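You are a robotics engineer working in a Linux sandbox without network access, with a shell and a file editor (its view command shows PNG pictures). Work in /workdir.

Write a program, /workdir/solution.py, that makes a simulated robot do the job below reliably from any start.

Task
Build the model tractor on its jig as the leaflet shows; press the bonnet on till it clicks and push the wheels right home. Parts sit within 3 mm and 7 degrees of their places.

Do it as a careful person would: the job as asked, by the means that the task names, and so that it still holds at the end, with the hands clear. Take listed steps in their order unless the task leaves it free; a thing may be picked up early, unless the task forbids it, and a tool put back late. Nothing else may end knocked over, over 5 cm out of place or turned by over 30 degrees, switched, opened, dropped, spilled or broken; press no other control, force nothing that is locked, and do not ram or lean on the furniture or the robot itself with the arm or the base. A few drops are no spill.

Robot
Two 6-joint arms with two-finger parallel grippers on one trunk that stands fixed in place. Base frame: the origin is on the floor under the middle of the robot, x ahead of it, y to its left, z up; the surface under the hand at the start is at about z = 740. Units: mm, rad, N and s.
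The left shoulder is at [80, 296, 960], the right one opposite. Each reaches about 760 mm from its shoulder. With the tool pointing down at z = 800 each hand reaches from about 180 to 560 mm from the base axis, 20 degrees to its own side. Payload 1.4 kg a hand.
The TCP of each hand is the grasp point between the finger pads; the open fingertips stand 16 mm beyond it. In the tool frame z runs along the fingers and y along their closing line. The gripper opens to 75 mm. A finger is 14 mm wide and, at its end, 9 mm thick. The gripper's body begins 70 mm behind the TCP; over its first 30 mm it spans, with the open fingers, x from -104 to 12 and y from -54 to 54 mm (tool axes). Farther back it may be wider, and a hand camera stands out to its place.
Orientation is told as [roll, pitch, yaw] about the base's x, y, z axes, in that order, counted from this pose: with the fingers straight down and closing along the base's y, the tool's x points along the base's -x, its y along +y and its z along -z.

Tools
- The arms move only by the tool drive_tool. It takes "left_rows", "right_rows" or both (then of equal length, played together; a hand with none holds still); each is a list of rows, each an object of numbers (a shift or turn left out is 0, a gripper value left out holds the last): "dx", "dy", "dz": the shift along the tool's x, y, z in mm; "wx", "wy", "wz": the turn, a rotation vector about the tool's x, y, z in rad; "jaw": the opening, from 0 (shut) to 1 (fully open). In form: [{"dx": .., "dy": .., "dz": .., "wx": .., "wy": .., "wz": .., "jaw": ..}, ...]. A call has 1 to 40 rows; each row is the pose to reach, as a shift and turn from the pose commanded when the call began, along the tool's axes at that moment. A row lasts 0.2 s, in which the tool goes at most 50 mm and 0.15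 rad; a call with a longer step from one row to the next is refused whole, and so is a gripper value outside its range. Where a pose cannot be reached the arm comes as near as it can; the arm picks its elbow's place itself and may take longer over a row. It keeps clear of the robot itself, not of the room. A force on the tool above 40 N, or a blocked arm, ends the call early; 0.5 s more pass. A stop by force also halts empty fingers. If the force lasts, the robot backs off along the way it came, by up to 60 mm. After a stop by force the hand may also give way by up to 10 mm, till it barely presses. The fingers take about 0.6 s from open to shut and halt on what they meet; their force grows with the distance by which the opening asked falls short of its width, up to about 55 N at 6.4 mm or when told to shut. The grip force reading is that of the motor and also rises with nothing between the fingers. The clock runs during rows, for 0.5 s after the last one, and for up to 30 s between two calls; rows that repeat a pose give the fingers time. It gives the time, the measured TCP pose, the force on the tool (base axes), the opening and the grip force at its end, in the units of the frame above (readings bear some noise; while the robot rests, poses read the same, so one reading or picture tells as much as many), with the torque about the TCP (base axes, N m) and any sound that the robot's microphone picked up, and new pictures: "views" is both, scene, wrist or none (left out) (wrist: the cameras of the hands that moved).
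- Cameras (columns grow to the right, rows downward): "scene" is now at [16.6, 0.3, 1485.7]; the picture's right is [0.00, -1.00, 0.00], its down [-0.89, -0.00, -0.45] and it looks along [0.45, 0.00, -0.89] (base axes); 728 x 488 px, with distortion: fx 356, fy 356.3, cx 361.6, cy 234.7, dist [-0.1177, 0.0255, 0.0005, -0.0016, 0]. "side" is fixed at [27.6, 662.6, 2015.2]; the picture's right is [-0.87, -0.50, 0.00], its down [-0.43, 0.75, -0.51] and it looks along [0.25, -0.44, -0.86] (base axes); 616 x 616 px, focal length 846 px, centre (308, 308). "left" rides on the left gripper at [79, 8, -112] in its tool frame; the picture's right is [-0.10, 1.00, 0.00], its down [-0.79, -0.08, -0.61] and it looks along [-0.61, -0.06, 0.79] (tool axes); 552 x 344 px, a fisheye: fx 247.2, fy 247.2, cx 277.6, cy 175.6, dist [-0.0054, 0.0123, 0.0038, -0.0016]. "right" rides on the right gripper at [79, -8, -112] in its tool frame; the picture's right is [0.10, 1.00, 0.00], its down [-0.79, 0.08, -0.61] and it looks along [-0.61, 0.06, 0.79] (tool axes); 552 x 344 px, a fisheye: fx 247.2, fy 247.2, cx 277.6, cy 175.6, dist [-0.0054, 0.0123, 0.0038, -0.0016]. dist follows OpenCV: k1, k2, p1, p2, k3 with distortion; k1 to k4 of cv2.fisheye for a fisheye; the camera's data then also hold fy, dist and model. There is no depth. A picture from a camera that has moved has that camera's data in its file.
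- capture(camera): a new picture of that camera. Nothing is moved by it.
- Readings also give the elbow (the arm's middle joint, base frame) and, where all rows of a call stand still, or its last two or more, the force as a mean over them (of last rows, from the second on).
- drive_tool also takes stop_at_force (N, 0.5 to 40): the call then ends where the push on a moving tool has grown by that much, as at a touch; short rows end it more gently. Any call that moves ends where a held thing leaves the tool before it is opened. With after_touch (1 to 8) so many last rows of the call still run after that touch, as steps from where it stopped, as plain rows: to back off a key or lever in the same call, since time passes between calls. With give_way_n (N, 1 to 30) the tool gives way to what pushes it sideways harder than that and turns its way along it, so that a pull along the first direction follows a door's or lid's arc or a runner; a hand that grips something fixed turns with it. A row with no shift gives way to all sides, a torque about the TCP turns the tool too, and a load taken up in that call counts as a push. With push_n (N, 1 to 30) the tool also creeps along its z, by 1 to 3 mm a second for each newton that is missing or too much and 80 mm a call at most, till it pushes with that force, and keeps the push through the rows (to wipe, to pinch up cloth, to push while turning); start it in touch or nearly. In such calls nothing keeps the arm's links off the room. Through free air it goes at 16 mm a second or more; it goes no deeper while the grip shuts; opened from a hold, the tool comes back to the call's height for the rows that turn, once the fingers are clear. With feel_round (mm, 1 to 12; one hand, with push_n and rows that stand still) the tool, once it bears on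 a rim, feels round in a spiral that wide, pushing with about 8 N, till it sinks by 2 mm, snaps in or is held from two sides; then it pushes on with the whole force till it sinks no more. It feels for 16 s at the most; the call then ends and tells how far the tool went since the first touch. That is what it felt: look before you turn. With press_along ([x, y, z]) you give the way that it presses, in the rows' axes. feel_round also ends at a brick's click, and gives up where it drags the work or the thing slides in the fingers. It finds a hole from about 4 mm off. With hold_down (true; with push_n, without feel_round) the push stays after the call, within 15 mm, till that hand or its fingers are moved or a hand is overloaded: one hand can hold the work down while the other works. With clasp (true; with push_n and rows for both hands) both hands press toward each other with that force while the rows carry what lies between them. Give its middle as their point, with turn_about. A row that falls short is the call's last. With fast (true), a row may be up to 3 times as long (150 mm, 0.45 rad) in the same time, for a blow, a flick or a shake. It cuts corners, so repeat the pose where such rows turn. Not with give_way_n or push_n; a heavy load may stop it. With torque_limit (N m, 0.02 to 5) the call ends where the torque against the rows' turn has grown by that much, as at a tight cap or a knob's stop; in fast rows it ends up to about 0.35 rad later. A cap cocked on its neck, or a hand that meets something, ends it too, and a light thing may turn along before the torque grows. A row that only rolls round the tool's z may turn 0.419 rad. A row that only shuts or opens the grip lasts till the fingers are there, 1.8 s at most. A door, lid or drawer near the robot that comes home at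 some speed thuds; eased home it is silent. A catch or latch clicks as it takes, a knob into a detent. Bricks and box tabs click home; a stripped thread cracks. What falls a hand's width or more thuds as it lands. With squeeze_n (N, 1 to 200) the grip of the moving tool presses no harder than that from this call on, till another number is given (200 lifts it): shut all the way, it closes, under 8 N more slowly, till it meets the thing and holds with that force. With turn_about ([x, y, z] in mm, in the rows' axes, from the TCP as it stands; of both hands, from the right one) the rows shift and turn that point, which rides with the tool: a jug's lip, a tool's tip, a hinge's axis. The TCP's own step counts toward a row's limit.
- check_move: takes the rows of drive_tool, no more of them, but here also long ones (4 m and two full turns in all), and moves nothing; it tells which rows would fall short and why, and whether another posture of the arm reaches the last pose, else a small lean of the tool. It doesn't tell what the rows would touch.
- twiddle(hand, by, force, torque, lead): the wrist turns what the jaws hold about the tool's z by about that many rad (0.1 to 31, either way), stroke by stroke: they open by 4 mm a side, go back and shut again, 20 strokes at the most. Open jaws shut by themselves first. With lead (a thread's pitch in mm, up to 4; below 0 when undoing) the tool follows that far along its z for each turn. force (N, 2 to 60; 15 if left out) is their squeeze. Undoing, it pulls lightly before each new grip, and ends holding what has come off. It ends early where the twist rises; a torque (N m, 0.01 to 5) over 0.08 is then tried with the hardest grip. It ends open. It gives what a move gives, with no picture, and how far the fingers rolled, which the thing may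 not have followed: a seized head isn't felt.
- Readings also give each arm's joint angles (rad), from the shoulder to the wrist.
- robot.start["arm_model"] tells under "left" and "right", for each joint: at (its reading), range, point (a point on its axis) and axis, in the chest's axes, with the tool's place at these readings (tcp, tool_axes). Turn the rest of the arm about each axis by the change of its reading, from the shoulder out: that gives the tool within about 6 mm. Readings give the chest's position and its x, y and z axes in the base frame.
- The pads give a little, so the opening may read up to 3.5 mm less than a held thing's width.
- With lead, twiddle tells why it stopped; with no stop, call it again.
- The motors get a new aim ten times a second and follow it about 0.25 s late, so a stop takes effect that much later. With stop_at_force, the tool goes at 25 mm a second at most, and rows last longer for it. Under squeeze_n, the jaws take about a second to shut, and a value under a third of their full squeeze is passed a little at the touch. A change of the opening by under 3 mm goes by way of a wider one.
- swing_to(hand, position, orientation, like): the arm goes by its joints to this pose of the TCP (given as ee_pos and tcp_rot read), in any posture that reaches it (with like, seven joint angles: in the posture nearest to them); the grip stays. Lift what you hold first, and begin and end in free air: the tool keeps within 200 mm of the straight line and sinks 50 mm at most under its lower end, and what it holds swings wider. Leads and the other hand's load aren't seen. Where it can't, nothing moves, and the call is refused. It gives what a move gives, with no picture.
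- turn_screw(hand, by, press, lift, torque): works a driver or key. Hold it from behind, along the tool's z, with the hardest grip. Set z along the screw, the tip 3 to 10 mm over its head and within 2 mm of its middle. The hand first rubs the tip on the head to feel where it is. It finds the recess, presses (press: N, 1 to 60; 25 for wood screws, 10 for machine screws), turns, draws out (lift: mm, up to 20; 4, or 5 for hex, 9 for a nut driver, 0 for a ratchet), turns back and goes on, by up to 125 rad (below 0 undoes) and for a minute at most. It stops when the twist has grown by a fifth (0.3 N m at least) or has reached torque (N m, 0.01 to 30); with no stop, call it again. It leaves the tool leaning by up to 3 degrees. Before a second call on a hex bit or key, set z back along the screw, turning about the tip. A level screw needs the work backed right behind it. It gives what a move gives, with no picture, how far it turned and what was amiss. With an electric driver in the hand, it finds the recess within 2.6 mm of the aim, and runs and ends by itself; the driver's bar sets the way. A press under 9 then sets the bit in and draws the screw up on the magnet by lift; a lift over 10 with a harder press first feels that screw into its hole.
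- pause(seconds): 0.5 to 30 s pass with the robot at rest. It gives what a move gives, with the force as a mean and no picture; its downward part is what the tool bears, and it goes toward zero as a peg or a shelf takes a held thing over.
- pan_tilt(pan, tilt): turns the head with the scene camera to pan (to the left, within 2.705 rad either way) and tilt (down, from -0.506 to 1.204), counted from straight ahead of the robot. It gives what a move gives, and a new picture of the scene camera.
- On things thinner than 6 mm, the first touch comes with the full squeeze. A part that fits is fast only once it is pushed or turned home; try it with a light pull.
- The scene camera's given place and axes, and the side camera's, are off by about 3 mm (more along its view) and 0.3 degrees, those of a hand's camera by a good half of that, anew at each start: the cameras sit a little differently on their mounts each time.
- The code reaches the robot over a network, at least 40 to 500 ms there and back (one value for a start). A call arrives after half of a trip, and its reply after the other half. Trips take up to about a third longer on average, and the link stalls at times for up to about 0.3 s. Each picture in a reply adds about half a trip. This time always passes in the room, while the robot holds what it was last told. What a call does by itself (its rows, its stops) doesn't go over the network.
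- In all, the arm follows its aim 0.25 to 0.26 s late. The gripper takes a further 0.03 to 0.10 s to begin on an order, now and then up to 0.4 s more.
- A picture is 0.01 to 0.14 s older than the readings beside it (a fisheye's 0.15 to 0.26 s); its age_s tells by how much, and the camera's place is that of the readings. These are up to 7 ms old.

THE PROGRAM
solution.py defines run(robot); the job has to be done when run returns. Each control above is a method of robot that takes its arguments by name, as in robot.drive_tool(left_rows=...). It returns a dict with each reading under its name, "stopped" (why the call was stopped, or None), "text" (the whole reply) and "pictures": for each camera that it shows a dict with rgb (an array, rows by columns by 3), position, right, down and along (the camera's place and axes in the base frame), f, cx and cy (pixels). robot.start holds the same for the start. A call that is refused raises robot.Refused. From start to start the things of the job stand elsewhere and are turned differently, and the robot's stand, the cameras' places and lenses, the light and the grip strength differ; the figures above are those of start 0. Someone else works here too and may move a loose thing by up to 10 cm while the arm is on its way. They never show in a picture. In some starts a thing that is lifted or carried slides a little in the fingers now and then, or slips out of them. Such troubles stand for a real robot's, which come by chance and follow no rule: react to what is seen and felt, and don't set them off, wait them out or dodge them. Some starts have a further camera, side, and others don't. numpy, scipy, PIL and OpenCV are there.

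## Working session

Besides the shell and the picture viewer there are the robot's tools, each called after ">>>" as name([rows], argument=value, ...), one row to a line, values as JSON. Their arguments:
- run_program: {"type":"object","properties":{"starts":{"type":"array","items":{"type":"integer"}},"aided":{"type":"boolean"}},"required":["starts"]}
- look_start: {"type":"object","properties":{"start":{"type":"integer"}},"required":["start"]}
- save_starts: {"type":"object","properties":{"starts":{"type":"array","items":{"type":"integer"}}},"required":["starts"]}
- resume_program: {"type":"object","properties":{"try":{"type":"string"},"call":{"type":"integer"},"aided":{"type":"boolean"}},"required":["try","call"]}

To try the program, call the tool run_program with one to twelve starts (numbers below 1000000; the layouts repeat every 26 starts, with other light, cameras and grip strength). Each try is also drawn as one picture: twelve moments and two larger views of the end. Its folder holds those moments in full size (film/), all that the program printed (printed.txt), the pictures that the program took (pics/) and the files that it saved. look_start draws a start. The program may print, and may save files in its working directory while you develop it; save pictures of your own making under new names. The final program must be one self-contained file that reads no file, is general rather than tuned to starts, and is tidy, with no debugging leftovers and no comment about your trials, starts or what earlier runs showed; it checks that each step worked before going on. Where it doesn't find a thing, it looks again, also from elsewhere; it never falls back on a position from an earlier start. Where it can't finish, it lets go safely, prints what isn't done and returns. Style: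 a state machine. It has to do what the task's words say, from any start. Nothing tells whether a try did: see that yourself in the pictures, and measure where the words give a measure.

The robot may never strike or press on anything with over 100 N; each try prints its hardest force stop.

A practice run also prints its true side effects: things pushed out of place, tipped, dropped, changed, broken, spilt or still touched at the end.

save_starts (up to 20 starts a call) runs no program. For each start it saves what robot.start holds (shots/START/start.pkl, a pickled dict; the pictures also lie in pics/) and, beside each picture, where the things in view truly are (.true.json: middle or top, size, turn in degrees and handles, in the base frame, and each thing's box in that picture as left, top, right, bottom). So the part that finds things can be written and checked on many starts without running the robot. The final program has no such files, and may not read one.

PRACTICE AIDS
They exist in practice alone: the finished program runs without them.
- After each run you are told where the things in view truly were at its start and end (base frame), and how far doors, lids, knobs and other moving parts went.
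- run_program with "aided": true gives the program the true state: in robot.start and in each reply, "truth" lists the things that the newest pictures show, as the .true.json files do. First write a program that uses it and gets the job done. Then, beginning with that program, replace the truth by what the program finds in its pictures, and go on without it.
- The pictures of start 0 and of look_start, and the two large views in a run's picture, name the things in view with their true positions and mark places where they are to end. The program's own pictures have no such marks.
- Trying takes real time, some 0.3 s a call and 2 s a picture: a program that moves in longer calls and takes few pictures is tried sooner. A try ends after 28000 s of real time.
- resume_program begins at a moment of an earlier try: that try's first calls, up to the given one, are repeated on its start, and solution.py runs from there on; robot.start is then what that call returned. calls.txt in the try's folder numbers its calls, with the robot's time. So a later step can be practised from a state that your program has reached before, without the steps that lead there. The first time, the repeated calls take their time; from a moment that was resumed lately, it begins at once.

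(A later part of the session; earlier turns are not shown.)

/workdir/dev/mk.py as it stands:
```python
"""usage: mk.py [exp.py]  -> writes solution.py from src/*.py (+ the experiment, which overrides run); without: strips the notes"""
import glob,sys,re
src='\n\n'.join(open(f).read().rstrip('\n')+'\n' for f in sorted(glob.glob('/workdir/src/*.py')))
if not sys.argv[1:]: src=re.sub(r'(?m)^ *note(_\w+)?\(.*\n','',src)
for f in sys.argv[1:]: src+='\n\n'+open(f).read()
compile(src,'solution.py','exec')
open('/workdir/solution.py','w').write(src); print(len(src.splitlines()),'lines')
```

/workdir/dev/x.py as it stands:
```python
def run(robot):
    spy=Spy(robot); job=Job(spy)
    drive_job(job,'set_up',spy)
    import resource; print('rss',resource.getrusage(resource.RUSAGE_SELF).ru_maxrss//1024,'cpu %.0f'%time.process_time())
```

View /workdir/v/a.png

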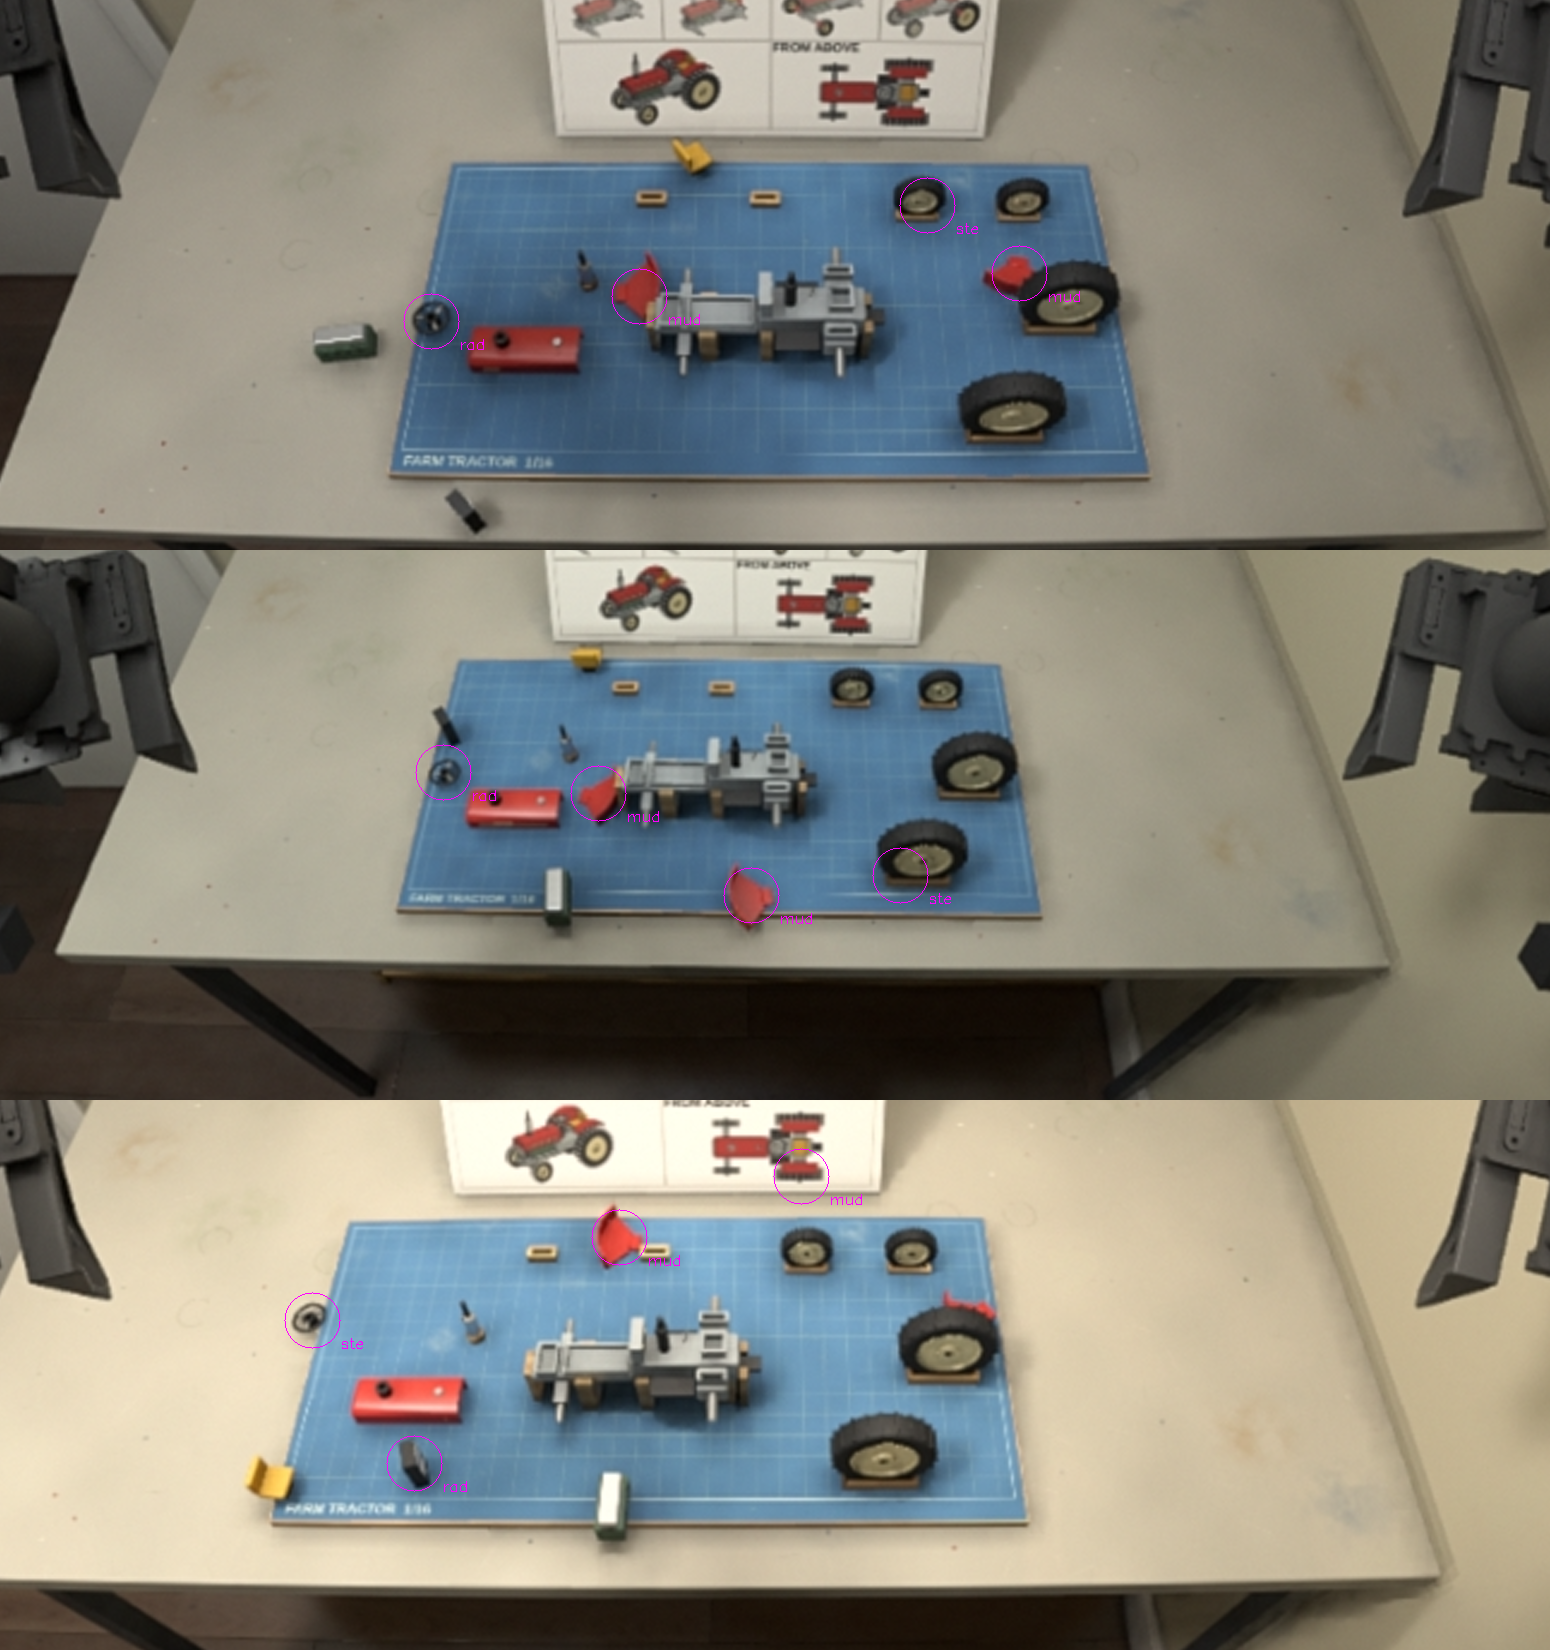

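```bash
cd /workdir && python3 dev/mk.py dev/hooks.py dev/x.py; df -h . | tail -1; du -sh runs
```

```text
3072 lines
/dev/vda        252G  8.5G   73G  11% /
6.8G	runs
```

>>> run_program(starts=[185,211,183,188,192,200,202,205,206,207], aided=true)

```text
start 185: the program ran to its end; ended at 1118 s after 646 calls; force stops 0; side effects: none; picture: runs/038_start185/film.png
truly, at the start (base frame, mm): engine block middle [444.0, 208.0, 765.0], turned -52.0 degrees; radiator middle [499.0, 31.0, 770.0], turned -165.0 degrees; exhaust stack middle [425.0, 110.0, 776.0], turned -90.0 degrees; steering wheel middle [330.0, 334.0, 746.0], turned 123.0 degrees; tractor seat middle [288.0, 248.0, 769.0], turned 74.0 degrees; mudguard middle [569.0, 159.0, 758.0], turned 90.0 degrees; big rear wheel middle [290.0, -240.0, 791.0], turned -90.0 degrees; small front wheel middle [505.0, -185.0, 774.0], turned -90.0 degrees; mudguard middle [541.0, -367.0, 757.0], turned 3.0 degrees; big rear wheel middle [390.0, -300.0, 791.0], turned -90.0 degrees; small front wheel middle [505.0, -280.0, 774.0], turned -90.0 degrees; bonnet middle [360.0, 174.0, 766.0], turned -109.0 degrees; tractor chassis middle [370.0, -50.0, 816.0], turned -90.0 degrees; tractor kit board middle [405.0, -50.0, 769.0], turned -90.0 degrees
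truly, at the end (base frame, mm): engine block middle [371.0, -10.0, 811.0], turned -90.0 degrees; radiator middle [370.0, 31.0, 816.0], turned 90.0 degrees; exhaust stack middle [369.0, 12.0, 870.0], turned -135.0 degrees; steering wheel middle [371.0, -66.0, 850.0], turned -73.0 degrees; tractor seat middle [371.0, -106.0, 833.0], turned -89.0 degrees; mudguard middle [335.0, -105.0, 829.0], turned 90.0 degrees; big rear wheel middle [324.0, -105.0, 800.0], turned -90.0 degrees; small front wheel middle [328.0, 20.0, 782.0], turned -89.0 degrees; mudguard middle [408.0, -105.0, 829.0], turned -90.0 degrees; big rear wheel middle [418.0, -105.0, 800.0], turned -90.0 degrees; small front wheel middle [411.0, 20.0, 782.0], turned -90.0 degrees; bonnet middle [371.0, -5.0, 838.0], turned -90.0 degrees; tractor chassis middle [371.0, -50.0, 816.0], turned -90.0 degrees
the tractor is built
rss 295 cpu 171

start 211: the program ran to its end; ended at 1393 s after 816 calls; force stops 0; side effects: none; picture: runs/038_start211/film.png
truly, at the start (base frame, mm): engine block middle [444.0, 208.0, 765.0], turned -52.0 degrees; radiator middle [499.0, 31.0, 770.0], turned -165.0 degrees; exhaust stack middle [425.0, 110.0, 776.0], turned -90.0 degrees; steering wheel middle [330.0, 334.0, 746.0], turned 123.0 degrees; tractor seat middle [288.0, 248.0, 769.0], turned 74.0 degrees; mudguard middle [569.0, 159.0, 758.0], turned 90.0 degrees; big rear wheel middle [290.0, -240.0, 791.0], turned -90.0 degrees; small front wheel middle [505.0, -185.0, 774.0], turned -90.0 degrees; mudguard middle [541.0, -367.0, 757.0], turned 3.0 degrees; big rear wheel middle [390.0, -300.0, 791.0], turned -90.0 degrees; small front wheel middle [505.0, -280.0, 774.0], turned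 -90.0 degrees; bonnet middle [360.0, 174.0, 766.0], turned -109.0 degrees; tractor chassis middle [370.0, -50.0, 816.0], turned -90.0 degrees; tractor kit board middle [405.0, -50.0, 769.0], turned -90.0 degrees; tractor leaflet middle [695.0, -50.0, 873.0], turned -90.0 degrees
truly, at the end (base frame, mm): engine block middle [371.0, -10.0, 811.0], turned -90.0 degrees; radiator middle [370.0, 31.0, 816.0], turned 90.0 degrees; exhaust stack middle [372.0, 12.0, 870.0], turned 42.0 degrees; steering wheel middle [371.0, -66.0, 850.0], turned 33.0 degrees; tractor seat middle [371.0, -106.0, 833.0], turned -90.0 degrees; mudguard middle [334.0, -104.0, 829.0], turned 90.0 degrees; big rear wheel middle [324.0, -105.0, 800.0], turned -90.0 degrees; small front wheel middle [329.0, 20.0, 782.0], turned -90.0 degrees; mudguard middle [408.0, -104.0, 829.0], turned -90.0 degrees; big rear wheel middle [418.0, -104.0, 800.0], turned -90.0 degrees; small front wheel middle [411.0, 21.0, 782.0], turned -90.0 degrees; bonnet middle [371.0, -4.0, 838.0], turned -90.0 degrees; tractor chassis middle [371.0, -49.0, 816.0], turned -90.0 degrees
the tractor is built
rss 321 cpu 202

start 183: the program ran to its end; ended at 1637 s after 793 calls; force stops 0; side effects: none; picture: runs/038_start183/film.png
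truly, at the start (base frame, mm): engine block middle [353.0, 58.0, 765.0], turned 46.0 degrees; radiator middle [503.0, 373.0, 760.0], turned -98.0 degrees; exhaust stack middle [525.0, 160.0, 776.0], turned -90.0 degrees; steering wheel middle [545.0, 309.0, 756.0], turned -3.0 degrees; tractor seat middle [392.0, 210.0, 769.0], turned -74.0 degrees; mudguard middle [415.0, 128.0, 759.0], turned -13.0 degrees; big rear wheel middle [390.0, -190.0, 791.0], turned -90.0 degrees; small front wheel middle [605.0, -135.0, 774.0], turned -90.0 degrees; mudguard middle [553.0, -178.0, 759.0], turned 138.0 degrees; big rear wheel middle [490.0, -250.0, 791.0], turned -90.0 degrees; small front wheel middle [605.0, -230.0, 774.0], turned -90.0 degrees; bonnet middle [508.0, 221.0, 766.0], turned 12.0 degrees; tractor chassis middle [470.0, 0.0, 816.0], turned -90.0 degrees; tractor kit board middle [505.0, 0.0, 769.0], turned -90.0 degrees
truly, at the end (base frame, mm): engine block middle [470.0, 41.0, 811.0], turned -90.0 degrees; radiator middle [470.0, 82.0, 816.0], turned 90.0 degrees; exhaust stack middle [469.0, 62.0, 870.0], turned -146.0 degrees; steering wheel middle [471.0, -16.0, 850.0], turned -105.0 degrees; tractor seat middle [471.0, -56.0, 833.0], turned -89.0 degrees; mudguard middle [508.0, -54.0, 829.0], turned -90.0 degrees; big rear wheel middle [424.0, -55.0, 800.0], turned -90.0 degrees; small front wheel middle [511.0, 71.0, 782.0], turned -90.0 degrees; mudguard middle [434.0, -55.0, 829.0], turned 90.0 degrees; big rear wheel middle [518.0, -54.0, 800.0], turned 90.0 degrees; small front wheel middle [429.0, 70.0, 782.0], turned -90.0 degrees; bonnet middle [470.0, 45.0, 838.0], turned -90.0 degrees
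the tractor is built
rss 316 cpu 220

start 188: the program ran to its end; ended at 1863 s after 949 calls; force stops 0; side effects: none; picture: runs/038_start188/film.png
truly, at the start (base frame, mm): engine block middle [544.0, 321.0, 765.0], turned 164.0 degrees; radiator middle [328.0, 121.0, 760.0], turned 39.0 degrees; exhaust stack middle [525.0, 260.0, 776.0], turned -90.0 degrees; steering wheel middle [549.0, 394.0, 756.0], turned -180.0 degrees; tractor seat middle [730.0, 347.0, 759.0], turned 9.0 degrees; mudguard middle [595.0, 167.0, 759.0], turned 6.0 degrees; big rear wheel middle [390.0, -90.0, 791.0], turned -90.0 degrees; small front wheel middle [605.0, -35.0, 774.0], turned -90.0 degrees; mudguard middle [376.0, 66.0, 759.0], turned -90.0 degrees; big rear wheel middle [490.0, -150.0, 791.0], turned -90.0 degrees; small front wheel middle [605.0, -130.0, 774.0], turned -90.0 degrees; bonnet middle [424.0, 273.0, 766.0], turned 28.0 degrees
truly, at the end (base frame, mm): engine block middle [499.0, 143.0, 811.0], turned 87.0 degrees; radiator middle [501.0, 183.0, 816.0], turned -93.0 degrees; exhaust stack middle [502.0, 165.0, 870.0], turned -149.0 degrees; steering wheel middle [497.0, 87.0, 850.0], turned 147.0 degrees; tractor seat middle [495.0, 47.0, 833.0], turned -93.0 degrees; mudguard middle [458.0, 50.0, 829.0], turned 87.0 degrees; big rear wheel middle [447.0, 50.0, 800.0], turned 87.0 degrees; small front wheel middle [460.0, 175.0, 782.0], turned -93.0 degrees; mudguard middle [532.0, 46.0, 829.0], turned -93.0 degrees; big rear wheel middle [542.0, 46.0, 800.0], turned -93.0 degrees; small front wheel middle [541.0, 171.0, 782.0], turned -92.0 degrees; bonnet middle [500.0, 148.0, 838.0], turned -93.0 degrees
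the mudguard has left the left hand
the tractor is built
rss 293 cpu 337

start 192: the program ran to its end; ended at 1656 s after 859 calls; force stops 0; side effects: none; picture: runs/038_start192/film.png
truly, at the start (base frame, mm): engine block middle [302.0, -42.0, 751.0], turned -71.0 degrees; radiator middle [315.0, 181.0, 760.0], turned -32.0 degrees; exhaust stack middle [525.0, 110.0, 776.0], turned -90.0 degrees; steering wheel middle [410.0, 327.0, 746.0], turned 25.0 degrees; tractor seat middle [494.0, 182.0, 769.0], turned -108.0 degrees; mudguard middle [568.0, -54.0, 759.0], turned -104.0 degrees; big rear wheel middle [390.0, -240.0, 791.0], turned -90.0 degrees; small front wheel middle [605.0, -185.0, 774.0], turned -90.0 degrees; mudguard middle [504.0, -200.0, 759.0], turned 166.0 degrees; big rear wheel middle [490.0, -300.0, 791.0], turned -90.0 degrees; small front wheel middle [605.0, -280.0, 774.0], turned -90.0 degrees; bonnet middle [410.0, 158.0, 766.0], turned -55.0 degrees; tractor chassis middle [470.0, -50.0, 816.0], turned -90.0 degrees; tractor kit board middle [505.0, -50.0, 769.0], turned -90.0 degrees
truly, at the end (base frame, mm): engine block middle [471.0, -10.0, 811.0], turned -90.0 degrees; radiator middle [470.0, 31.0, 816.0], turned -90.0 degrees; exhaust stack middle [469.0, 12.0, 870.0], turned -45.0 degrees; steering wheel middle [471.0, -66.0, 850.0], turned 29.0 degrees; tractor seat middle [471.0, -106.0, 833.0], turned -90.0 degrees; mudguard middle [434.0, -105.0, 829.0], turned 90.0 degrees; big rear wheel middle [424.0, -105.0, 800.0], turned -89.0 degrees; small front wheel middle [511.0, 21.0, 782.0], turned -90.0 degrees; mudguard middle [508.0, -105.0, 829.0], turned -90.0 degrees; big rear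 wheel middle [518.0, -104.0, 800.0], turned 91.0 degrees; small front wheel middle [430.0, 20.0, 782.0], turned 94.0 degrees; bonnet middle [470.0, -5.0, 838.0], turned -90.0 degrees
the tractor is built
rss 326 cpu 233

start 200: the program ran to its end; ended at 1918 s after 930 calls; force stops 0; side effects: none; picture: runs/038_start200/film.png
truly, at the start (base frame, mm): engine block middle [396.0, 139.0, 765.0], turned 112.0 degrees; radiator middle [381.0, 222.0, 760.0], turned 138.0 degrees; exhaust stack middle [575.0, 210.0, 776.0], turned -90.0 degrees; steering wheel middle [565.0, 327.0, 756.0], turned 83.0 degrees; tractor seat middle [489.0, 351.0, 769.0], turned -26.0 degrees; mudguard middle [683.0, 255.0, 759.0], turned -74.0 degrees; big rear wheel middle [440.0, -140.0, 791.0], turned -90.0 degrees; small front wheel middle [655.0, -85.0, 774.0], turned -90.0 degrees; mudguard middle [408.0, 32.0, 759.0], turned 122.0 degrees; big rear wheel middle [540.0, -200.0, 791.0], turned -90.0 degrees; small front wheel middle [655.0, -180.0, 774.0], turned -90.0 degrees; bonnet middle [505.0, 256.0, 766.0], turned -90.0 degrees
truly, at the end (base frame, mm): engine block middle [520.0, 90.0, 811.0], turned 90.0 degrees; radiator middle [520.0, 131.0, 816.0], turned 90.0 degrees; exhaust stack middle [521.0, 112.0, 870.0], turned -56.0 degrees; steering wheel middle [520.0, 34.0, 850.0], turned 31.0 degrees; tractor seat middle [521.0, -7.0, 833.0], turned -90.0 degrees; mudguard middle [558.0, -4.0, 829.0], turned -90.0 degrees; big rear wheel middle [474.0, -5.0, 800.0], turned -90.0 degrees; small front wheel middle [561.0, 120.0, 782.0], turned -90.0 degrees; mudguard middle [484.0, -5.0, 829.0], turned 90.0 degrees; big rear wheel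 middle [568.0, -5.0, 800.0], turned -90.0 degrees; small front wheel middle [479.0, 120.0, 782.0], turned -90.0 degrees; bonnet middle [520.0, 95.0, 838.0], turned -89.0 degrees
the mudguard has left the right hand
the tractor is built
rss 314 cpu 285

start 202: the program ran to its end; ended at 1527 s after 759 calls; force stops 0; side effects: none; picture: runs/038_start202/film.png
truly, at the start (base frame, mm): engine block middle [209.0, 17.0, 751.0], turned -77.0 degrees; radiator middle [455.0, 476.0, 760.0], turned 40.0 degrees; exhaust stack middle [425.0, 260.0, 776.0], turned -90.0 degrees; steering wheel middle [512.0, 439.0, 746.0], turned -112.0 degrees; tractor seat middle [263.0, 301.0, 769.0], turned 98.0 degrees; mudguard middle [571.0, -68.0, 758.0], turned 95.0 degrees; big rear wheel middle [290.0, -90.0, 791.0], turned -90.0 degrees; small front wheel middle [505.0, -35.0, 774.0], turned -90.0 degrees; mudguard middle [449.0, -54.0, 759.0], turned -20.0 degrees; big rear wheel middle [390.0, -150.0, 791.0], turned -90.0 degrees; small front wheel middle [505.0, -130.0, 774.0], turned -90.0 degrees; bonnet middle [347.0, 367.0, 766.0], turned -81.0 degrees; tractor chassis middle [370.0, 100.0, 816.0], turned -90.0 degrees; tractor kit board middle [405.0, 100.0, 769.0], turned -90.0 degrees
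truly, at the end (base frame, mm): engine block middle [371.0, 140.0, 811.0], turned 90.0 degrees; radiator middle [370.0, 182.0, 816.0], turned -90.0 degrees; exhaust stack middle [372.0, 163.0, 870.0], turned -89.0 degrees; steering wheel middle [371.0, 85.0, 850.0], turned -80.0 degrees; tractor seat middle [371.0, 44.0, 833.0], turned -90.0 degrees; mudguard middle [334.0, 46.0, 829.0], turned 90.0 degrees; big rear wheel middle [323.0, 46.0, 800.0], turned -90.0 degrees; small front wheel middle [412.0, 171.0, 782.0], turned -93.0 degrees; mudguard middle [407.0, 45.0, 829.0], turned -90.0 degrees; big rear wheel middle [418.0, 46.0, 800.0], turned -90.0 degrees; small front wheel middle [330.0, 171.0, 782.0], turned 90.0 degrees; bonnet middle [371.0, 146.0, 838.0], turned -90.0 degrees; tractor chassis middle [371.0, 101.0, 816.0], turned -90.0 degrees
the tractor is built
rss 284 cpu 206

start 205: the program ran to its end; ended at 1648 s after 736 calls; force stops 0; side effects: none; picture: runs/038_start205/film.png
truly, at the start (base frame, mm): engine block middle [552.0, 129.0, 765.0], turned -104.0 degrees; radiator middle [487.0, 156.0, 770.0], turned 110.0 degrees; exhaust stack middle [475.0, 60.0, 776.0], turned -90.0 degrees; steering wheel middle [436.0, 231.0, 746.0], turned 25.0 degrees; tractor seat middle [331.0, 195.0, 769.0], turned 25.0 degrees; mudguard middle [619.0, 21.0, 752.0], turned -53.0 degrees; big rear wheel middle [340.0, -290.0, 791.0], turned -90.0 degrees; small front wheel middle [555.0, -235.0, 774.0], turned -90.0 degrees; mudguard middle [556.0, -174.0, 759.0], turned 37.0 degrees; big rear wheel middle [440.0, -350.0, 791.0], turned -90.0 degrees; small front wheel middle [555.0, -330.0, 774.0], turned -90.0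 degrees; bonnet middle [405.0, 106.0, 766.0], turned -90.0 degrees; tractor chassis middle [420.0, -100.0, 816.0], turned -90.0 degrees; tractor kit board middle [455.0, -100.0, 769.0], turned -90.0 degrees
truly, at the end (base frame, mm): engine block middle [420.0, -59.0, 811.0], turned -90.0 degrees; radiator middle [420.0, -19.0, 816.0], turned 90.0 degrees; exhaust stack middle [420.0, -37.0, 870.0], turned -79.0 degrees; steering wheel middle [421.0, -116.0, 850.0], turned 30.0 degrees; tractor seat middle [420.0, -156.0, 833.0], turned -90.0 degrees; mudguard middle [384.0, -154.0, 829.0], turned 90.0 degrees; big rear wheel middle [373.0, -155.0, 800.0], turned -90.0 degrees; small front wheel middle [380.0, -30.0, 782.0], turned -90.0 degrees; mudguard middle [457.0, -154.0, 829.0], turned -90.0 degrees; big rear wheel middle [468.0, -154.0, 800.0], turned -90.0 degrees; small front wheel middle [461.0, -29.0, 782.0], turned -90.0 degrees; bonnet middle [420.0, -55.0, 838.0], turned -90.0 degrees; tractor chassis middle [420.0, -100.0, 816.0], turned -90.0 degrees
the tractor is built
rss 300 cpu 224

start 206: the program ran to its end; ended at 1762 s after 826 calls; force stops 0; side effects: none; picture: runs/038_start206/film.png
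truly, at the start (base frame, mm): engine block middle [316.0, 138.0, 755.0], turned 88.0 degrees; radiator middle [350.0, 53.0, 770.0], turned 147.0 degrees; exhaust stack middle [525.0, 110.0, 776.0], turned -90.0 degrees; steering wheel middle [575.0, 257.0, 756.0], turned -10.0 degrees; tractor seat middle [320.0, 242.0, 753.0], turned 177.0 degrees; mudguard middle [566.0, -82.0, 759.0], turned -123.0 degrees; big rear wheel middle [390.0, -240.0, 791.0], turned -90.0 degrees; small front wheel middle [605.0, -185.0, 774.0], turned -90.0 degrees; mudguard middle [330.0, -123.0, 756.0], turned -22.0 degrees; big rear wheel middle [490.0, -300.0, 791.0], turned -90.0 degrees; small front wheel middle [605.0, -280.0, 774.0], turned -90.0 degrees; bonnet middle [455.0, 156.0, 766.0], turned -90.0 degrees; tractor chassis middle [470.0, -50.0, 816.0], turned -90.0 degrees; tractor kit board middle [505.0, -50.0, 769.0], turned -90.0 degrees
truly, at the end (base frame, mm): engine block middle [471.0, -12.0, 811.0], turned 91.0 degrees; radiator middle [470.0, 29.0, 816.0], turned 91.0 degrees; exhaust stack middle [472.0, 10.0, 870.0], turned 44.0 degrees; steering wheel middle [472.0, -68.0, 850.0], turned -87.0 degrees; tractor seat middle [472.0, -108.0, 833.0], turned -89.0 degrees; mudguard middle [435.0, -107.0, 829.0], turned 91.0 degrees; big rear wheel middle [425.0, -107.0, 800.0], turned -90.0 degrees; small front wheel middle [512.0, 19.0, 782.0], turned -89.0 degrees; mudguard middle [509.0, -106.0, 829.0], turned -89.0 degrees; big rear wheel middle [519.0, -106.0, 800.0], turned 91.0 degrees; small front wheel middle [430.0, 18.0, 782.0], turned -89.0 degrees; bonnet middle [471.0, -7.0, 838.0], turned -89.0 degrees
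the tractor is built
rss 288 cpu 216

start 207: the program ran to its end; ended at 1861 s after 960 calls; force stops 0; side effects: none; picture: runs/038_start207/film.png
truly, at the start (base frame, mm): engine block middle [403.0, 199.0, 765.0], turned -173.0 degrees; radiator middle [599.0, 342.0, 770.0], turned 125.0 degrees; exhaust stack middle [575.0, 210.0, 776.0], turned -90.0 degrees; steering wheel middle [548.0, 337.0, 756.0], turned -15.0 degrees; tractor seat middle [697.0, 204.0, 769.0], turned 178.0 degrees; mudguard middle [409.0, 18.0, 759.0], turned -169.0 degrees; big rear wheel middle [440.0, -140.0, 791.0], turned -90.0 degrees; small front wheel middle [655.0, -85.0, 774.0], turned -90.0 degrees; mudguard middle [522.0, 174.0, 759.0], turned -11.0 degrees; big rear wheel middle [540.0, -200.0, 791.0], turned -90.0 degrees; small front wheel middle [655.0, -180.0, 774.0], turned -90.0 degrees; bonnet middle [505.0, 256.0, 766.0], turned -90.0 degrees
truly, at the end (base frame, mm): engine block middle [520.0, 90.0, 811.0], turned 90.0 degrees; radiator middle [519.0, 131.0, 816.0], turned 90.0 degrees; exhaust stack middle [518.0, 112.0, 870.0], turned 34.0 degrees; steering wheel middle [520.0, 34.0, 850.0], turned -92.0 degrees; tractor seat middle [520.0, -6.0, 833.0], turned -90.0 degrees; mudguard middle [557.0, -4.0, 829.0], turned -90.0 degrees; big rear wheel middle [473.0, -5.0, 800.0], turned 90.0 degrees; small front wheel middle [478.0, 120.0, 782.0], turned -90.0 degrees; mudguard middle [483.0, -5.0, 829.0], turned 90.0 degrees; big rear wheel middle [567.0, -4.0, 800.0], turned -90.0 degrees; small front wheel middle [561.0, 121.0, 782.0], turned -90.0 degrees; bonnet middle [520.0, 95.0, 838.0], turned -90.0 degrees
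the rear wheel is not right home
the tractor is built
rss 316 cpu 212
```

```bash
cd /workdir; for s in 185 211 183 188 192 200 202 205 206 207; do echo == $s; grep -n '!!\|heard\|SHORT' runs/038_start$s/log.txt | grep -v 'rss\|is built\|heard: snap' | cut -c1-200; done; grep -n 'board' runs/038_start188/log.txt | awk '{printf "%s ", $0} END {print ""}'
```

```text
== 185
== 211
118:!! enter: the exhaust does not go in
253:  SHORT row 3: the arm would meet the other arm; short by 6.0 mm and 0.035 rad; no clear posture reaches the last pose
254:!! push_home: the right arm cannot go that way
== 183
109:  SHORT row 3: the arm would meet the other arm; short by 12.0 mm and 0.035 rad; no clear posture reaches the last pos
110:!! enter: the left arm cannot go that way
383:!! enter: the rear wheel does not go in
== 188
24:  SHORT row 22: the arm would meet the other arm; short by 10.0 mm and 0.017 rad; another posture of the arm reaches t
25:  SHORT row 25: the arm would meet the other arm; short by 21.0 mm and 0.052 rad; another posture of the arm reaches t
85:!! enter: the chassis gives way to the bonnet
254:!! take: the left hand does not get to its place
285:!! the mudguard has left the left hand
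286:!! insert: the left hand was stopped in row 35 (left hand): the held thing left the tool; the commanded pose is now the measured one
290:!! check: the mudguard is not in its slot
476:!! insert: the rear wheel is not in the hand as it should be
== 192
56:!! hand_over: the engine is not where it was
105:!! enter: the chassis gives way to the bonnet
136:!! take: the left hand does not get to its place
== 200
197:!! enter: the right hand is at the end of its reach
207:!! enter: the right hand is at the end of its reach
214:   >> 402 heard: thud, thud | stopped in row 15 (right hand): the held thing left the tool; the commanded pose is now the measured one
215:!! the mudguard has left the right hand
216:!! hand_over: the right hand was stopped in row 15 (right hand): the held thing left the tool; the commanded pose is now the measured one
272:!! enter: the left hand is at the end of its reach
442:!! enter: the right hand is at the end of its reach
== 202
40:!! examine: no hand can look there
95:!! enter: the chassis gives way to the bonnet
110:!! enter: the chassis gives way to the bonnet
112:  SHORT row 11: the arm would meet the other arm; short by 8.0 mm and 0.07 rad; no clear posture reaches the last pose
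113:  SHORT row 10: the arm would meet the other arm; short by 4.0 mm and 0.052 rad; no clear posture reaches the last pos
== 205
15:!! examine: the radiator is not where it seemed to be
199:!! hand_over: the mudguard is not where it was
== 206
== 207
15:!! examine: the radiator is not where it seemed to be
94:  SHORT row 8: the arm would meet the other arm; short by 11.0 mm and 0.035 rad; another posture of the arm reaches th
95:!! push_home: the left arm cannot go that way
225:!! hand_over: the mudguard is not where it was
390:!! enter: the rear wheel does not go in
414:!! the rear wheel is not right home
2:  board [-0. -0.] 0.00 12:  board [0.1 0.1] -0.03 42:  board [-0.1  0.1] -0.07 67:  board [-0.  0.] -0.04 88:  board [0.2 0.1] -0.02 106:  board [0.1 0. ] -0.04 130:  board [0.1 0. ] -0.01 171:  board [-0. -0.] -0.03 197:  board [-0.1  0.2] -0.08 231:  board [-0.1  0. ] -0.02 257:  board [-26.9  -3.7] 2.83 293:  board [0.3 0. ] 0.07 337:  board [-0.  -0.1] 0.06 406:  board [0.3 0. ] 0.03 434:  board [ 0.3 -0. ] 0.07 462:  board [ 0.2 -0. ] 0.02 480:  board [-0.1 -0.2] 0.03 487:  board [ 0.1 -0.1] 0.03 
```

```bash
cd /workdir && sed -n 229,300p runs/038_start188/log.txt | cut -c1-200; sed -n 72,104p runs/038_start188/log.txt | cut -c1-200
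```

```text
   truth chassis [470.0, 100.0, 816.0] -89.0 0
[447] choose mudguard, left
  board [-0.1  0. ] -0.02
[452] examine mudguard, left
  identify mudguard mudguard q0.94 e0.72 (123.3 87.1 2.1|73.9 -66.5 73.8)
  plan 6.1 take/left put_down/left insert/left
[458] take mudguard, left
  refit (-0.3 -0.0 0.5|-0.5 -0.4 -0.6) 0.62 131 pics/505_left.png
  reach [-1.1 -0.7 -1.7] [-0.   0.2 -0.3]
  reach [-0.9  0.9 -0.4] [-0.2  0.2 -0. ]
  width 2.2 of 3.0 (-4.3 0.1 0.1|-0.4 -0.6 0.1)
  grip (2.6 -2.2 3.2|-0.6 0.5 0.9) [54.  11.9 19.2 54. ] 114 pics/513_left.png
  finds (0.6 -6.3 5.3|-0.8 1.2 2.1) 0.54 > 0.64 109 1
  plan 4.4 put_down/left insert/left
[469] put_down mudguard, left
  grip (-1.4 -2.6 1.4|-0.4 0.4 0.7) [64.  65.8 27.7 50.1] 111 pics/516_left.png
  down (0.5 -1.1 0.2|0.2 0.1 -0.7)
  leaves 26.0 0.0 [ 3.8  9.7 12.3 14.2 17.9 22.  22.  22. ]
  identify mudguard mudguard q0.86 e0.73 (-71.6 198.6 2.1|34.2 -85.5 34.5)
  plan 1.4 take/left insert/left
[484] take mudguard, left
  refit (-0.7 0.4 -0.6|-0.0 -0.9 -0.1) 0.71 127 pics/534_left.png
  reach [-2.4  3.8 -5.8] [-0.3  0.8  0.4]
  reach [-4.1 -0.3 -5.4] [-0.3  1.9 -0.6]
  reach [-5.6  0.8 -5.1] [-0.1  2.  -0.6]
!! take: the left hand does not get to its place
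[496] recover mudguard, left
[499] choose mudguard, left
  board [-26.9  -3.7] 2.83
[503] examine mudguard, left
  identify mudguard mudguard q0.92 e0.74 (-71.8 198.9 2.2|34.7 -85.0 35.0)
  plan 6.2 take/left insert/left
  plan 4.9 take/left put_down/left insert/left
[509] take mudguard, left
  refit (-0.3 -0.1 0.0|-0.1 -0.2 0.4) 0.70 147 pics/558_left.png
  reach [1.2 0.6 1.2] [-0.2 -0.4  0.4]
  width 1.4 of 3.0 (0.7 -2.6 0.6|0.6 -0.2 0.3)
  grip (0.6 0.1 0.3|-0.1 -0.9 -1.2) [68.6 68.2 66.9 68.6] 134 pics/564_left.png
  plan 4.1 put_down/left insert/left
[518] put_down mudguard, left
  grip (0.0 -0.1 -0.1|-0.1 -0.2 -0.4) [66.8 66.4 64.3 66.8] 134 pics/567_left.png
  down (-1.1 1.4 0.1|-0.6 -0.0 0.1)
  leaves 26.0 0.0 [ 1.2  6.7 12.  12.8 15.2 19.2 22.  22. ]
  identify mudguard mudguard q0.91 e0.75 (-44.1 187.4 2.2|-69.8 -68.6 -70.2)
  plan 1.0 take/left insert/left
[533] take mudguard, left
  refit (-0.4 0.1 0.3|0.1 0.1 -0.1) 0.81 113 pics/585_left.png
  reach [-1.5 -0.5 -2.1] [-0.2  0.1  0.2]
  reach [ 0.3 -1.2 -2.1] [ 0.1 -0.1 -0.3]
  reach [-0.2 -1.4 -1.9] [-0.2  0.3 -0. ]
  width 63.2 of 63.8 (-1.7 -0.1 -3.4|0.2 -0.2 -0.1)
  grip (-0.9 0.4 0.7|-0.4 1.4 -0.0) [35.8 37.3 38.7 35.8] 108 pics/596_left.png
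  finds (-0.3 -5.5 1.3|-10.7 -1.1 2.3) 0.36 > 0.73 124 1
  plan 0.2 insert/left
[549] insert mudguard, left
   >> 551 stopped in row 35 (left hand): the held thing left the tool; the commanded pose is now the measured one
!! the mudguard has left the left hand
!! insert: the left hand was stopped in row 35 (left hand): the held thing left the tool; the commanded pose is now the measured one
[551] recover mudguard, left
[551] check mudguard, left
  seating mudguard, left [0.1 0.6 -0.1|0.9 0.6 1.4] 0.14 221 pics/606_left.png
!! check: the mudguard is not in its slot
[558] recover mudguard, left
[558] choose mudguard, left
  board [0.3 0. ] 0.07
[561] examine mudguard, left
  identify mudguard mudguard q0.98 e0.72 (-108.9 -125.8 3.5|-71.2 37.2 93.5)
  plan 7.5 take/right hand_over/right hand_over/left insert/right
[568] take mudguard, left
  refit (0.4 -0.2 -0.1|0.2 0.1 -0.2) 0.74 138 pics/619_right.png
  reach [-1.  -2.1 -1.6] [-0.2  0.3  0.1]
  reach [ 0.9  0.3 -0.5] [-0.  -0.2 -0.2]
  refit (-0.1 0.4 0.1|0.6 0.1 0.0) 0.64 190 pics/170_left.png
  reach [-0.5  0.5  1. ] [ 0.1 -0.3  0.1]
  width 35.8 of 36.2 (0.0 -0.7 1.3|0.0 0.3 0.2)
  grip (0.0 -0.2 -0.6|0.0 0.1 0.1) [61.  63.7 63.3 61. ] 177 pics/176_left.png
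  plan 0.0 insert/left
[150] insert bonnet
  grip (0.1 0.4 1.0|-0.6 0.3 0.2) [64.4 64.7 64.9 64.6] 313 pics/183_right.png
[156] enter bonnet
  hover [1.3 -0.2 20.1|-0.5 -0.4 0.3] 0.66 0.58 bias [1.1 0.1 1.2] [-0.3 -0.3  0.3] (0.2 0.3 0.2|0.1 0.1 -0.5) 2
  leaning 0.39 0.59 (-3.7 0.3 2.1|0.2 5.5 -0.2)
  peck [-0.  0.  0.] -1.5 [-0.2 -1.   0. ] [1.0 -1.0 12.5|0.2 -6.1 -0.4] 0.64 0.59 pics/192_right.png
  leaning 0.35 0.58 (-4.4 0.1 2.4|0.2 6.7 0.0)
  peck [0.  0.1 0. ] -1.6 [-0.1  1.3  0. ] [1.4 1.2 12.3|-0.0 -7.4 -0.7] 0.64 0.58 pics/196_right.png
!! enter: the chassis gives way to the bonnet
[168] recover bonnet
  grip (-1.4 -0.6 -0.9|0.4 0.1 0.2) [60.  60.1 60.3 60.1] 288 pics/203_right.png
  board [0.2 0.1] -0.02
  plan 2.5 insert/left
[179] insert bonnet
  grip (1.1 1.2 -1.0|-0.6 0.3 -0.5) [64.6 64.7 64.8 64.3] 296 pics/214_right.png
[185] enter bonnet
  hover [0.7 -1.2 18.4|-0.3 -0.1 -0.3] 0.66 0.59 bias [ 0.5 -1.  -0.4] [-0.  -0.  -0.3] (0.0 -0.4 0.1|-0.0 0.0 -0.3) 2
  leaning 0.48 0.58 (-2.7 -0.2 1.4|0.0 3.9 -0.1)
  peck [0. 0. 0.] -0.5 [ 0.4  0.7 -0. ] [0.4 0.7 13.5|0.3 -0.4 -0.5] 0.67 0.48 pics/223_right.png
  wiggle -8.6 [-0.2 -0.4  0. ] 0.62 0.59 (0.2 -0.3 -0.0|-0.0 0.0 -0.4)
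[197] push_home bonnet
   >> 199 heard: snap
  pressed 14 [0.3 -0.0 -0.2|0.2 0.0 0.1] 0.63 0.58 [-5.0, 0.3, 3.8] base (-0.1 -0.3 0.1|-0.0 0.0 -0.2) pics/231_right.png
[201] release bonnet
  leaves 26.0 0.0 [12.3 12.4 12.4 13.6 16.7 16.9 17.9 18.3]
  seating bonnet [0.1 -0.2 -0.6|0.0 1.1 -0.0] 0.69 316 pics/238_right.png
[207] tick_off bonnet
   truth chassis [470.0, 100.0, 816.0] -90.0 0
```

```bash
cd /workdir && sed -n 92,135p runs/038_start192/log.txt | cut -c1-200; echo; sed -n 82,135p runs/038_start202/log.txt | cut -c1-200
```

```text
  plan 0.0 insert/left
[190] insert bonnet
  grip (0.3 -0.2 0.2|-0.2 -0.7 0.2) [72.3 72.3 72.5 72.3] 334 pics/229_right.png
[196] enter bonnet
  hover [0.8 -0.7 21.5|-0.3 0.9 0.2] 0.70 0.60 bias [ 0.9 -0.8  2.3] [-0.1 -0.2  0. ] (0.0 -0.4 0.1|0.0 -0.0 -0.4) 2
  leaning 0.45 0.60 (-2.8 -0.5 1.0|0.0 3.8 -0.3)
  peck [ 0.  0. -0.] -0.9 [-0.  -2.8  0. ] [0.8 -2.8 13.1|-0.7 -4.5 -0.2] 0.69 0.60 pics/238_right.png
  leaning 0.44 0.63 (-2.6 -0.5 1.1|0.1 4.1 0.1)
  peck [ 0.  0. -0.] -1.3 [-2.1 -1.1  0.1] [-1.2 -1.1 12.9|-0.4 -5.0 -0.4] 0.69 0.63 pics/242_right.png
  leaning 0.43 0.63 (-2.7 -0.5 1.2|0.1 3.9 -0.1)
  peck [ 0.  0. -0.] -1.2 [-1.2 -1.1  0.1] [-0.3 -1.1 12.9|-0.6 -4.5 -0.3] 0.68 0.63 pics/246_right.png
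  leaning 0.38 0.63 (-3.8 -0.6 1.5|-0.0 4.9 -0.2)
  peck [ 0.  0. -0.] -1.2 [-0.2 -0.3  0. ] [0.9 -0.3 12.7|-0.5 -5.6 -0.3] 0.68 0.63 pics/250_right.png
!! enter: the chassis gives way to the bonnet
[216] recover bonnet
  grip (-0.7 -0.2 -0.2|0.9 0.0 -0.1) [70.9 70.8 71.1 70.9] 273 pics/257_right.png
  board [-0.2  0.1] 0.01
  plan 2.5 insert/left
[227] insert bonnet
  grip (1.0 1.5 0.8|-0.2 -1.1 0.0) [70.7 70.5 71.  71.2] 327 pics/268_right.png
[233] enter bonnet
  hover [0.2 0.2 20.0|-0.0 0.7 0.2] 0.71 0.54 bias [0.2 0.3 1.2] [ 0.  -0.2  0.2] (0.5 -0.1 0.2|-0.0 0.1 -0.0) 2
  peck [0. 0. 0.] -3.7 [-0.1 -1.4  0. ] [-0.1 -1.4 10.3|-0.1 0.2 0.1] 0.69 0.54 pics/276_right.png
[241] push_home bonnet
  leaning 0.28 0.50 (0.3 -2.5 5.1|-4.7 0.2 -0.1)
  pressed 14 [0.6 0.4 5.2|5.5 -0.6 0.3] 0.69 0.50 [2.7, -1.9, 8.0] base (0.3 -2.5 5.1|-4.7 0.2 -0.1) pics/281_right.png
  pressed 22 [1.0 -2.1 0.0|-0.1 -0.6 -0.2] 0.69 0.54 [6.0, -2.4, 6.4] base (0.4 0.1 0.2|-0.0 0.1 -0.1) pics/285_right.png
   >> 251 heard: snap
  pressed 31 [-0.1 0.8 0.3|-0.1 -0.6 -0.2] 0.70 0.53 [7.7, -4.6, -0.9] base (-0.2 0.5 0.4|-0.1 -0.1 0.1) pics/289_right.png
[253] release bonnet
  leaves 26.0 0.0 [12.5 12.5 12.5 12.5 13.6 16.3 19.6 22. ]
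  seating bonnet [-0.3 0.5 0.1|0.2 0.6 -0.4] 0.72 311 pics/295_right.png
[259] tick_off bonnet
   truth chassis [470.0, -50.0, 816.0] -90.0 0
[259] choose exhaust
  board [-0.2  0.1] 0.01
[264] examine exhaust
  identify exhaust exhaust q0.49 e0.72 (55.2 160.1 0.0|0.1 -0.0 0.8)
  plan 0.0 take/left insert/left
[270] take exhaust
  refit (-0.1 0.1 -0.1|-0.2 0.1 0.0) 0.63 60 pics/310_left.png
  reach [1.4 0.8 3.4] [ 0.1 -0.5  0. ]
  reach [-2.  -0.  -1.8] [0.1 0.5 0. ]
  reach [-2.   0.5 -3.5] [ 0.3  0.5 -0. ]

  refit (0.2 0.4 0.1|0.4 -0.1 0.1) 0.73 191 pics/201_left.png
  reach [-0.3  1.   0.5] [ 0.1 -0.1 -0.3]
  width 35.9 of 36.2 (-1.6 -0.7 2.2|0.4 -0.1 -0.2)
  grip (0.1 -3.5 0.6|0.4 -0.1 0.1) [62.5 62.1 30.4 62.5] 188 pics/208_left.png
  plan 0.0 insert/left
[176] insert bonnet
  grip (0.2 -0.3 0.7|-0.9 0.1 0.4) [65.8 65.3 65.3 65.4] 314 pics/214_right.png
[182] enter bonnet
  hover [-0.0 2.4 19.3|0.1 -0.1 0.2] 0.66 0.60 bias [-0.1  2.3  0.5] [ 0.   0.1 -0.1] (0.0 0.1 0.2|0.0 0.1 -0.4) 2
  leaning 0.41 0.58 (-4.4 -0.1 2.3|0.0 6.1 -0.4)
  peck [-0.  0.  0.] -1.5 [-1.1 -0.1  0.1] [0.2 -0.2 12.6|-0.0 -7.1 0.3] 0.62 0.58 pics/223_right.png
  leaning 0.39 0.58 (-4.7 0.1 2.4|0.0 6.5 -0.0)
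  peck [ 0.1 -0.  -0. ] -1.5 [-1.  -0.3  0.1] [0.4 -0.4 12.5|0.2 -7.4 -0.3] 0.62 0.58 pics/227_right.png
!! enter: the chassis gives way to the bonnet
[194] recover bonnet
  grip (-1.2 1.9 1.3|-0.9 0.1 0.3) [57.3 57.4 57.4 57.3] 311 pics/233_right.png
  board [-0. -0.] 0.01
  plan 2.5 insert/left
[205] insert bonnet
  grip (1.1 -1.5 -1.2|1.1 0.2 -0.4) [66.  66.6 66.1 66.1] 316 pics/245_right.png
[211] enter bonnet
  hover [0.5 0.3 19.6|0.2 0.0 0.4] 0.66 0.59 bias [0.3 0.5 0.7] [ 0.1 -0.   0.2] (0.2 0.1 0.2|0.0 0.1 -0.2) 2
  leaning 0.36 0.58 (-3.2 0.1 1.9|0.1 5.1 -0.0)
  peck [-0.  0.  0.] -1.6 [-0.9  0.2  0.1] [0.2 0.2 12.4|-0.2 -6.1 -0.2] 0.62 0.58 pics/254_right.png
  leaning 0.44 0.58 (-2.2 -0.1 1.3|0.1 3.8 0.1)
  peck [ 0.1 -0.  -0. ] -0.9 [-1.9  0.5  0.1] [-1.0 0.4 13.2|-0.1 -4.2 -0.5] 0.62 0.58 pics/258_right.png
  leaning 0.39 0.57 (-2.6 -0.1 1.7|0.1 4.3 0.2)
  peck [ 0.1 -0.  -0. ] -1.0 [-1.7  1.   0.1] [-0.7 1.0 13.1|0.0 -4.7 -0.4] 0.59 0.57 pics/262_right.png
!! enter: the chassis gives way to the bonnet
[227] recover bonnet
  SHORT row 11: the arm would meet the other arm; short by 8.0 mm and 0.07 rad; no clear posture reaches the last pose
  SHORT row 10: the arm would meet the other arm; short by 4.0 mm and 0.052 rad; no clear posture reaches the last pos
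  grip (-1.2 2.5 0.4|-1.2 0.2 0.2) [55.3 53.7 55.6 54.9] 311 pics/271_right.png
  board [-0. -0.] 0.01
  plan 5.0 insert/left
  plan 3.7 put_down/left insert/left
[240] put_down bonnet
  grip (0.6 -1.9 -0.7|2.1 0.2 -0.9) [63.  62.6 59.7 62.9] 193 pics/279_left.png
  down (1.2 -0.9 -0.6|-0.0 0.4 0.1)
  leaves 26.0 0.0 [ 0.2  6.1 12.1 12.8 14.8 18.4 22.  22. ]
  identify bonnet bonnet q0.89 e0.70 (-7.0 245.3 -0.0|-0.3 0.1 180.0)
  plan 0.0 take/left insert/left
[255] take bonnet
  refit (-0.2 0.1 0.5|0.2 0.1 0.3) 0.73 167 pics/295_left.png
  reach [-1.   0.8  1.1] [0.3 0.1 0.4]
  width 36.0 of 36.2 (-0.8 0.9 1.2|-0.0 -0.2 0.3)
  grip (-0.1 2.1 -1.0|-1.0 0.0 0.2) [61.3 63.  61.9 61.3] 165 pics/301_left.png
  plan 0.0 insert/left
[264] insert bonnet
  grip (0.2 0.2 0.2|0.5 -0.1 0.2) [64.6 64.4 64.4 64.6] 283 pics/310_right.png
[272] enter bonnet
  hover [2.9 -0.4 18.7|-0.1 -0.1 -0.2] 0.65 0.65 bias [ 2.8 -0.5 -0.1] [ 0.   0.  -0.2] (0.2 -0.4 0.2|-0.1 0.1 0.2) 2
  peck [0. 0. 0.] -3.2 [-0.   0.2 -0. ] [0.0 0.2 10.8|-0.3 -0.1 0.0] 0.65 0.66 pics/318_right.png
[280] push_home bonnet
```

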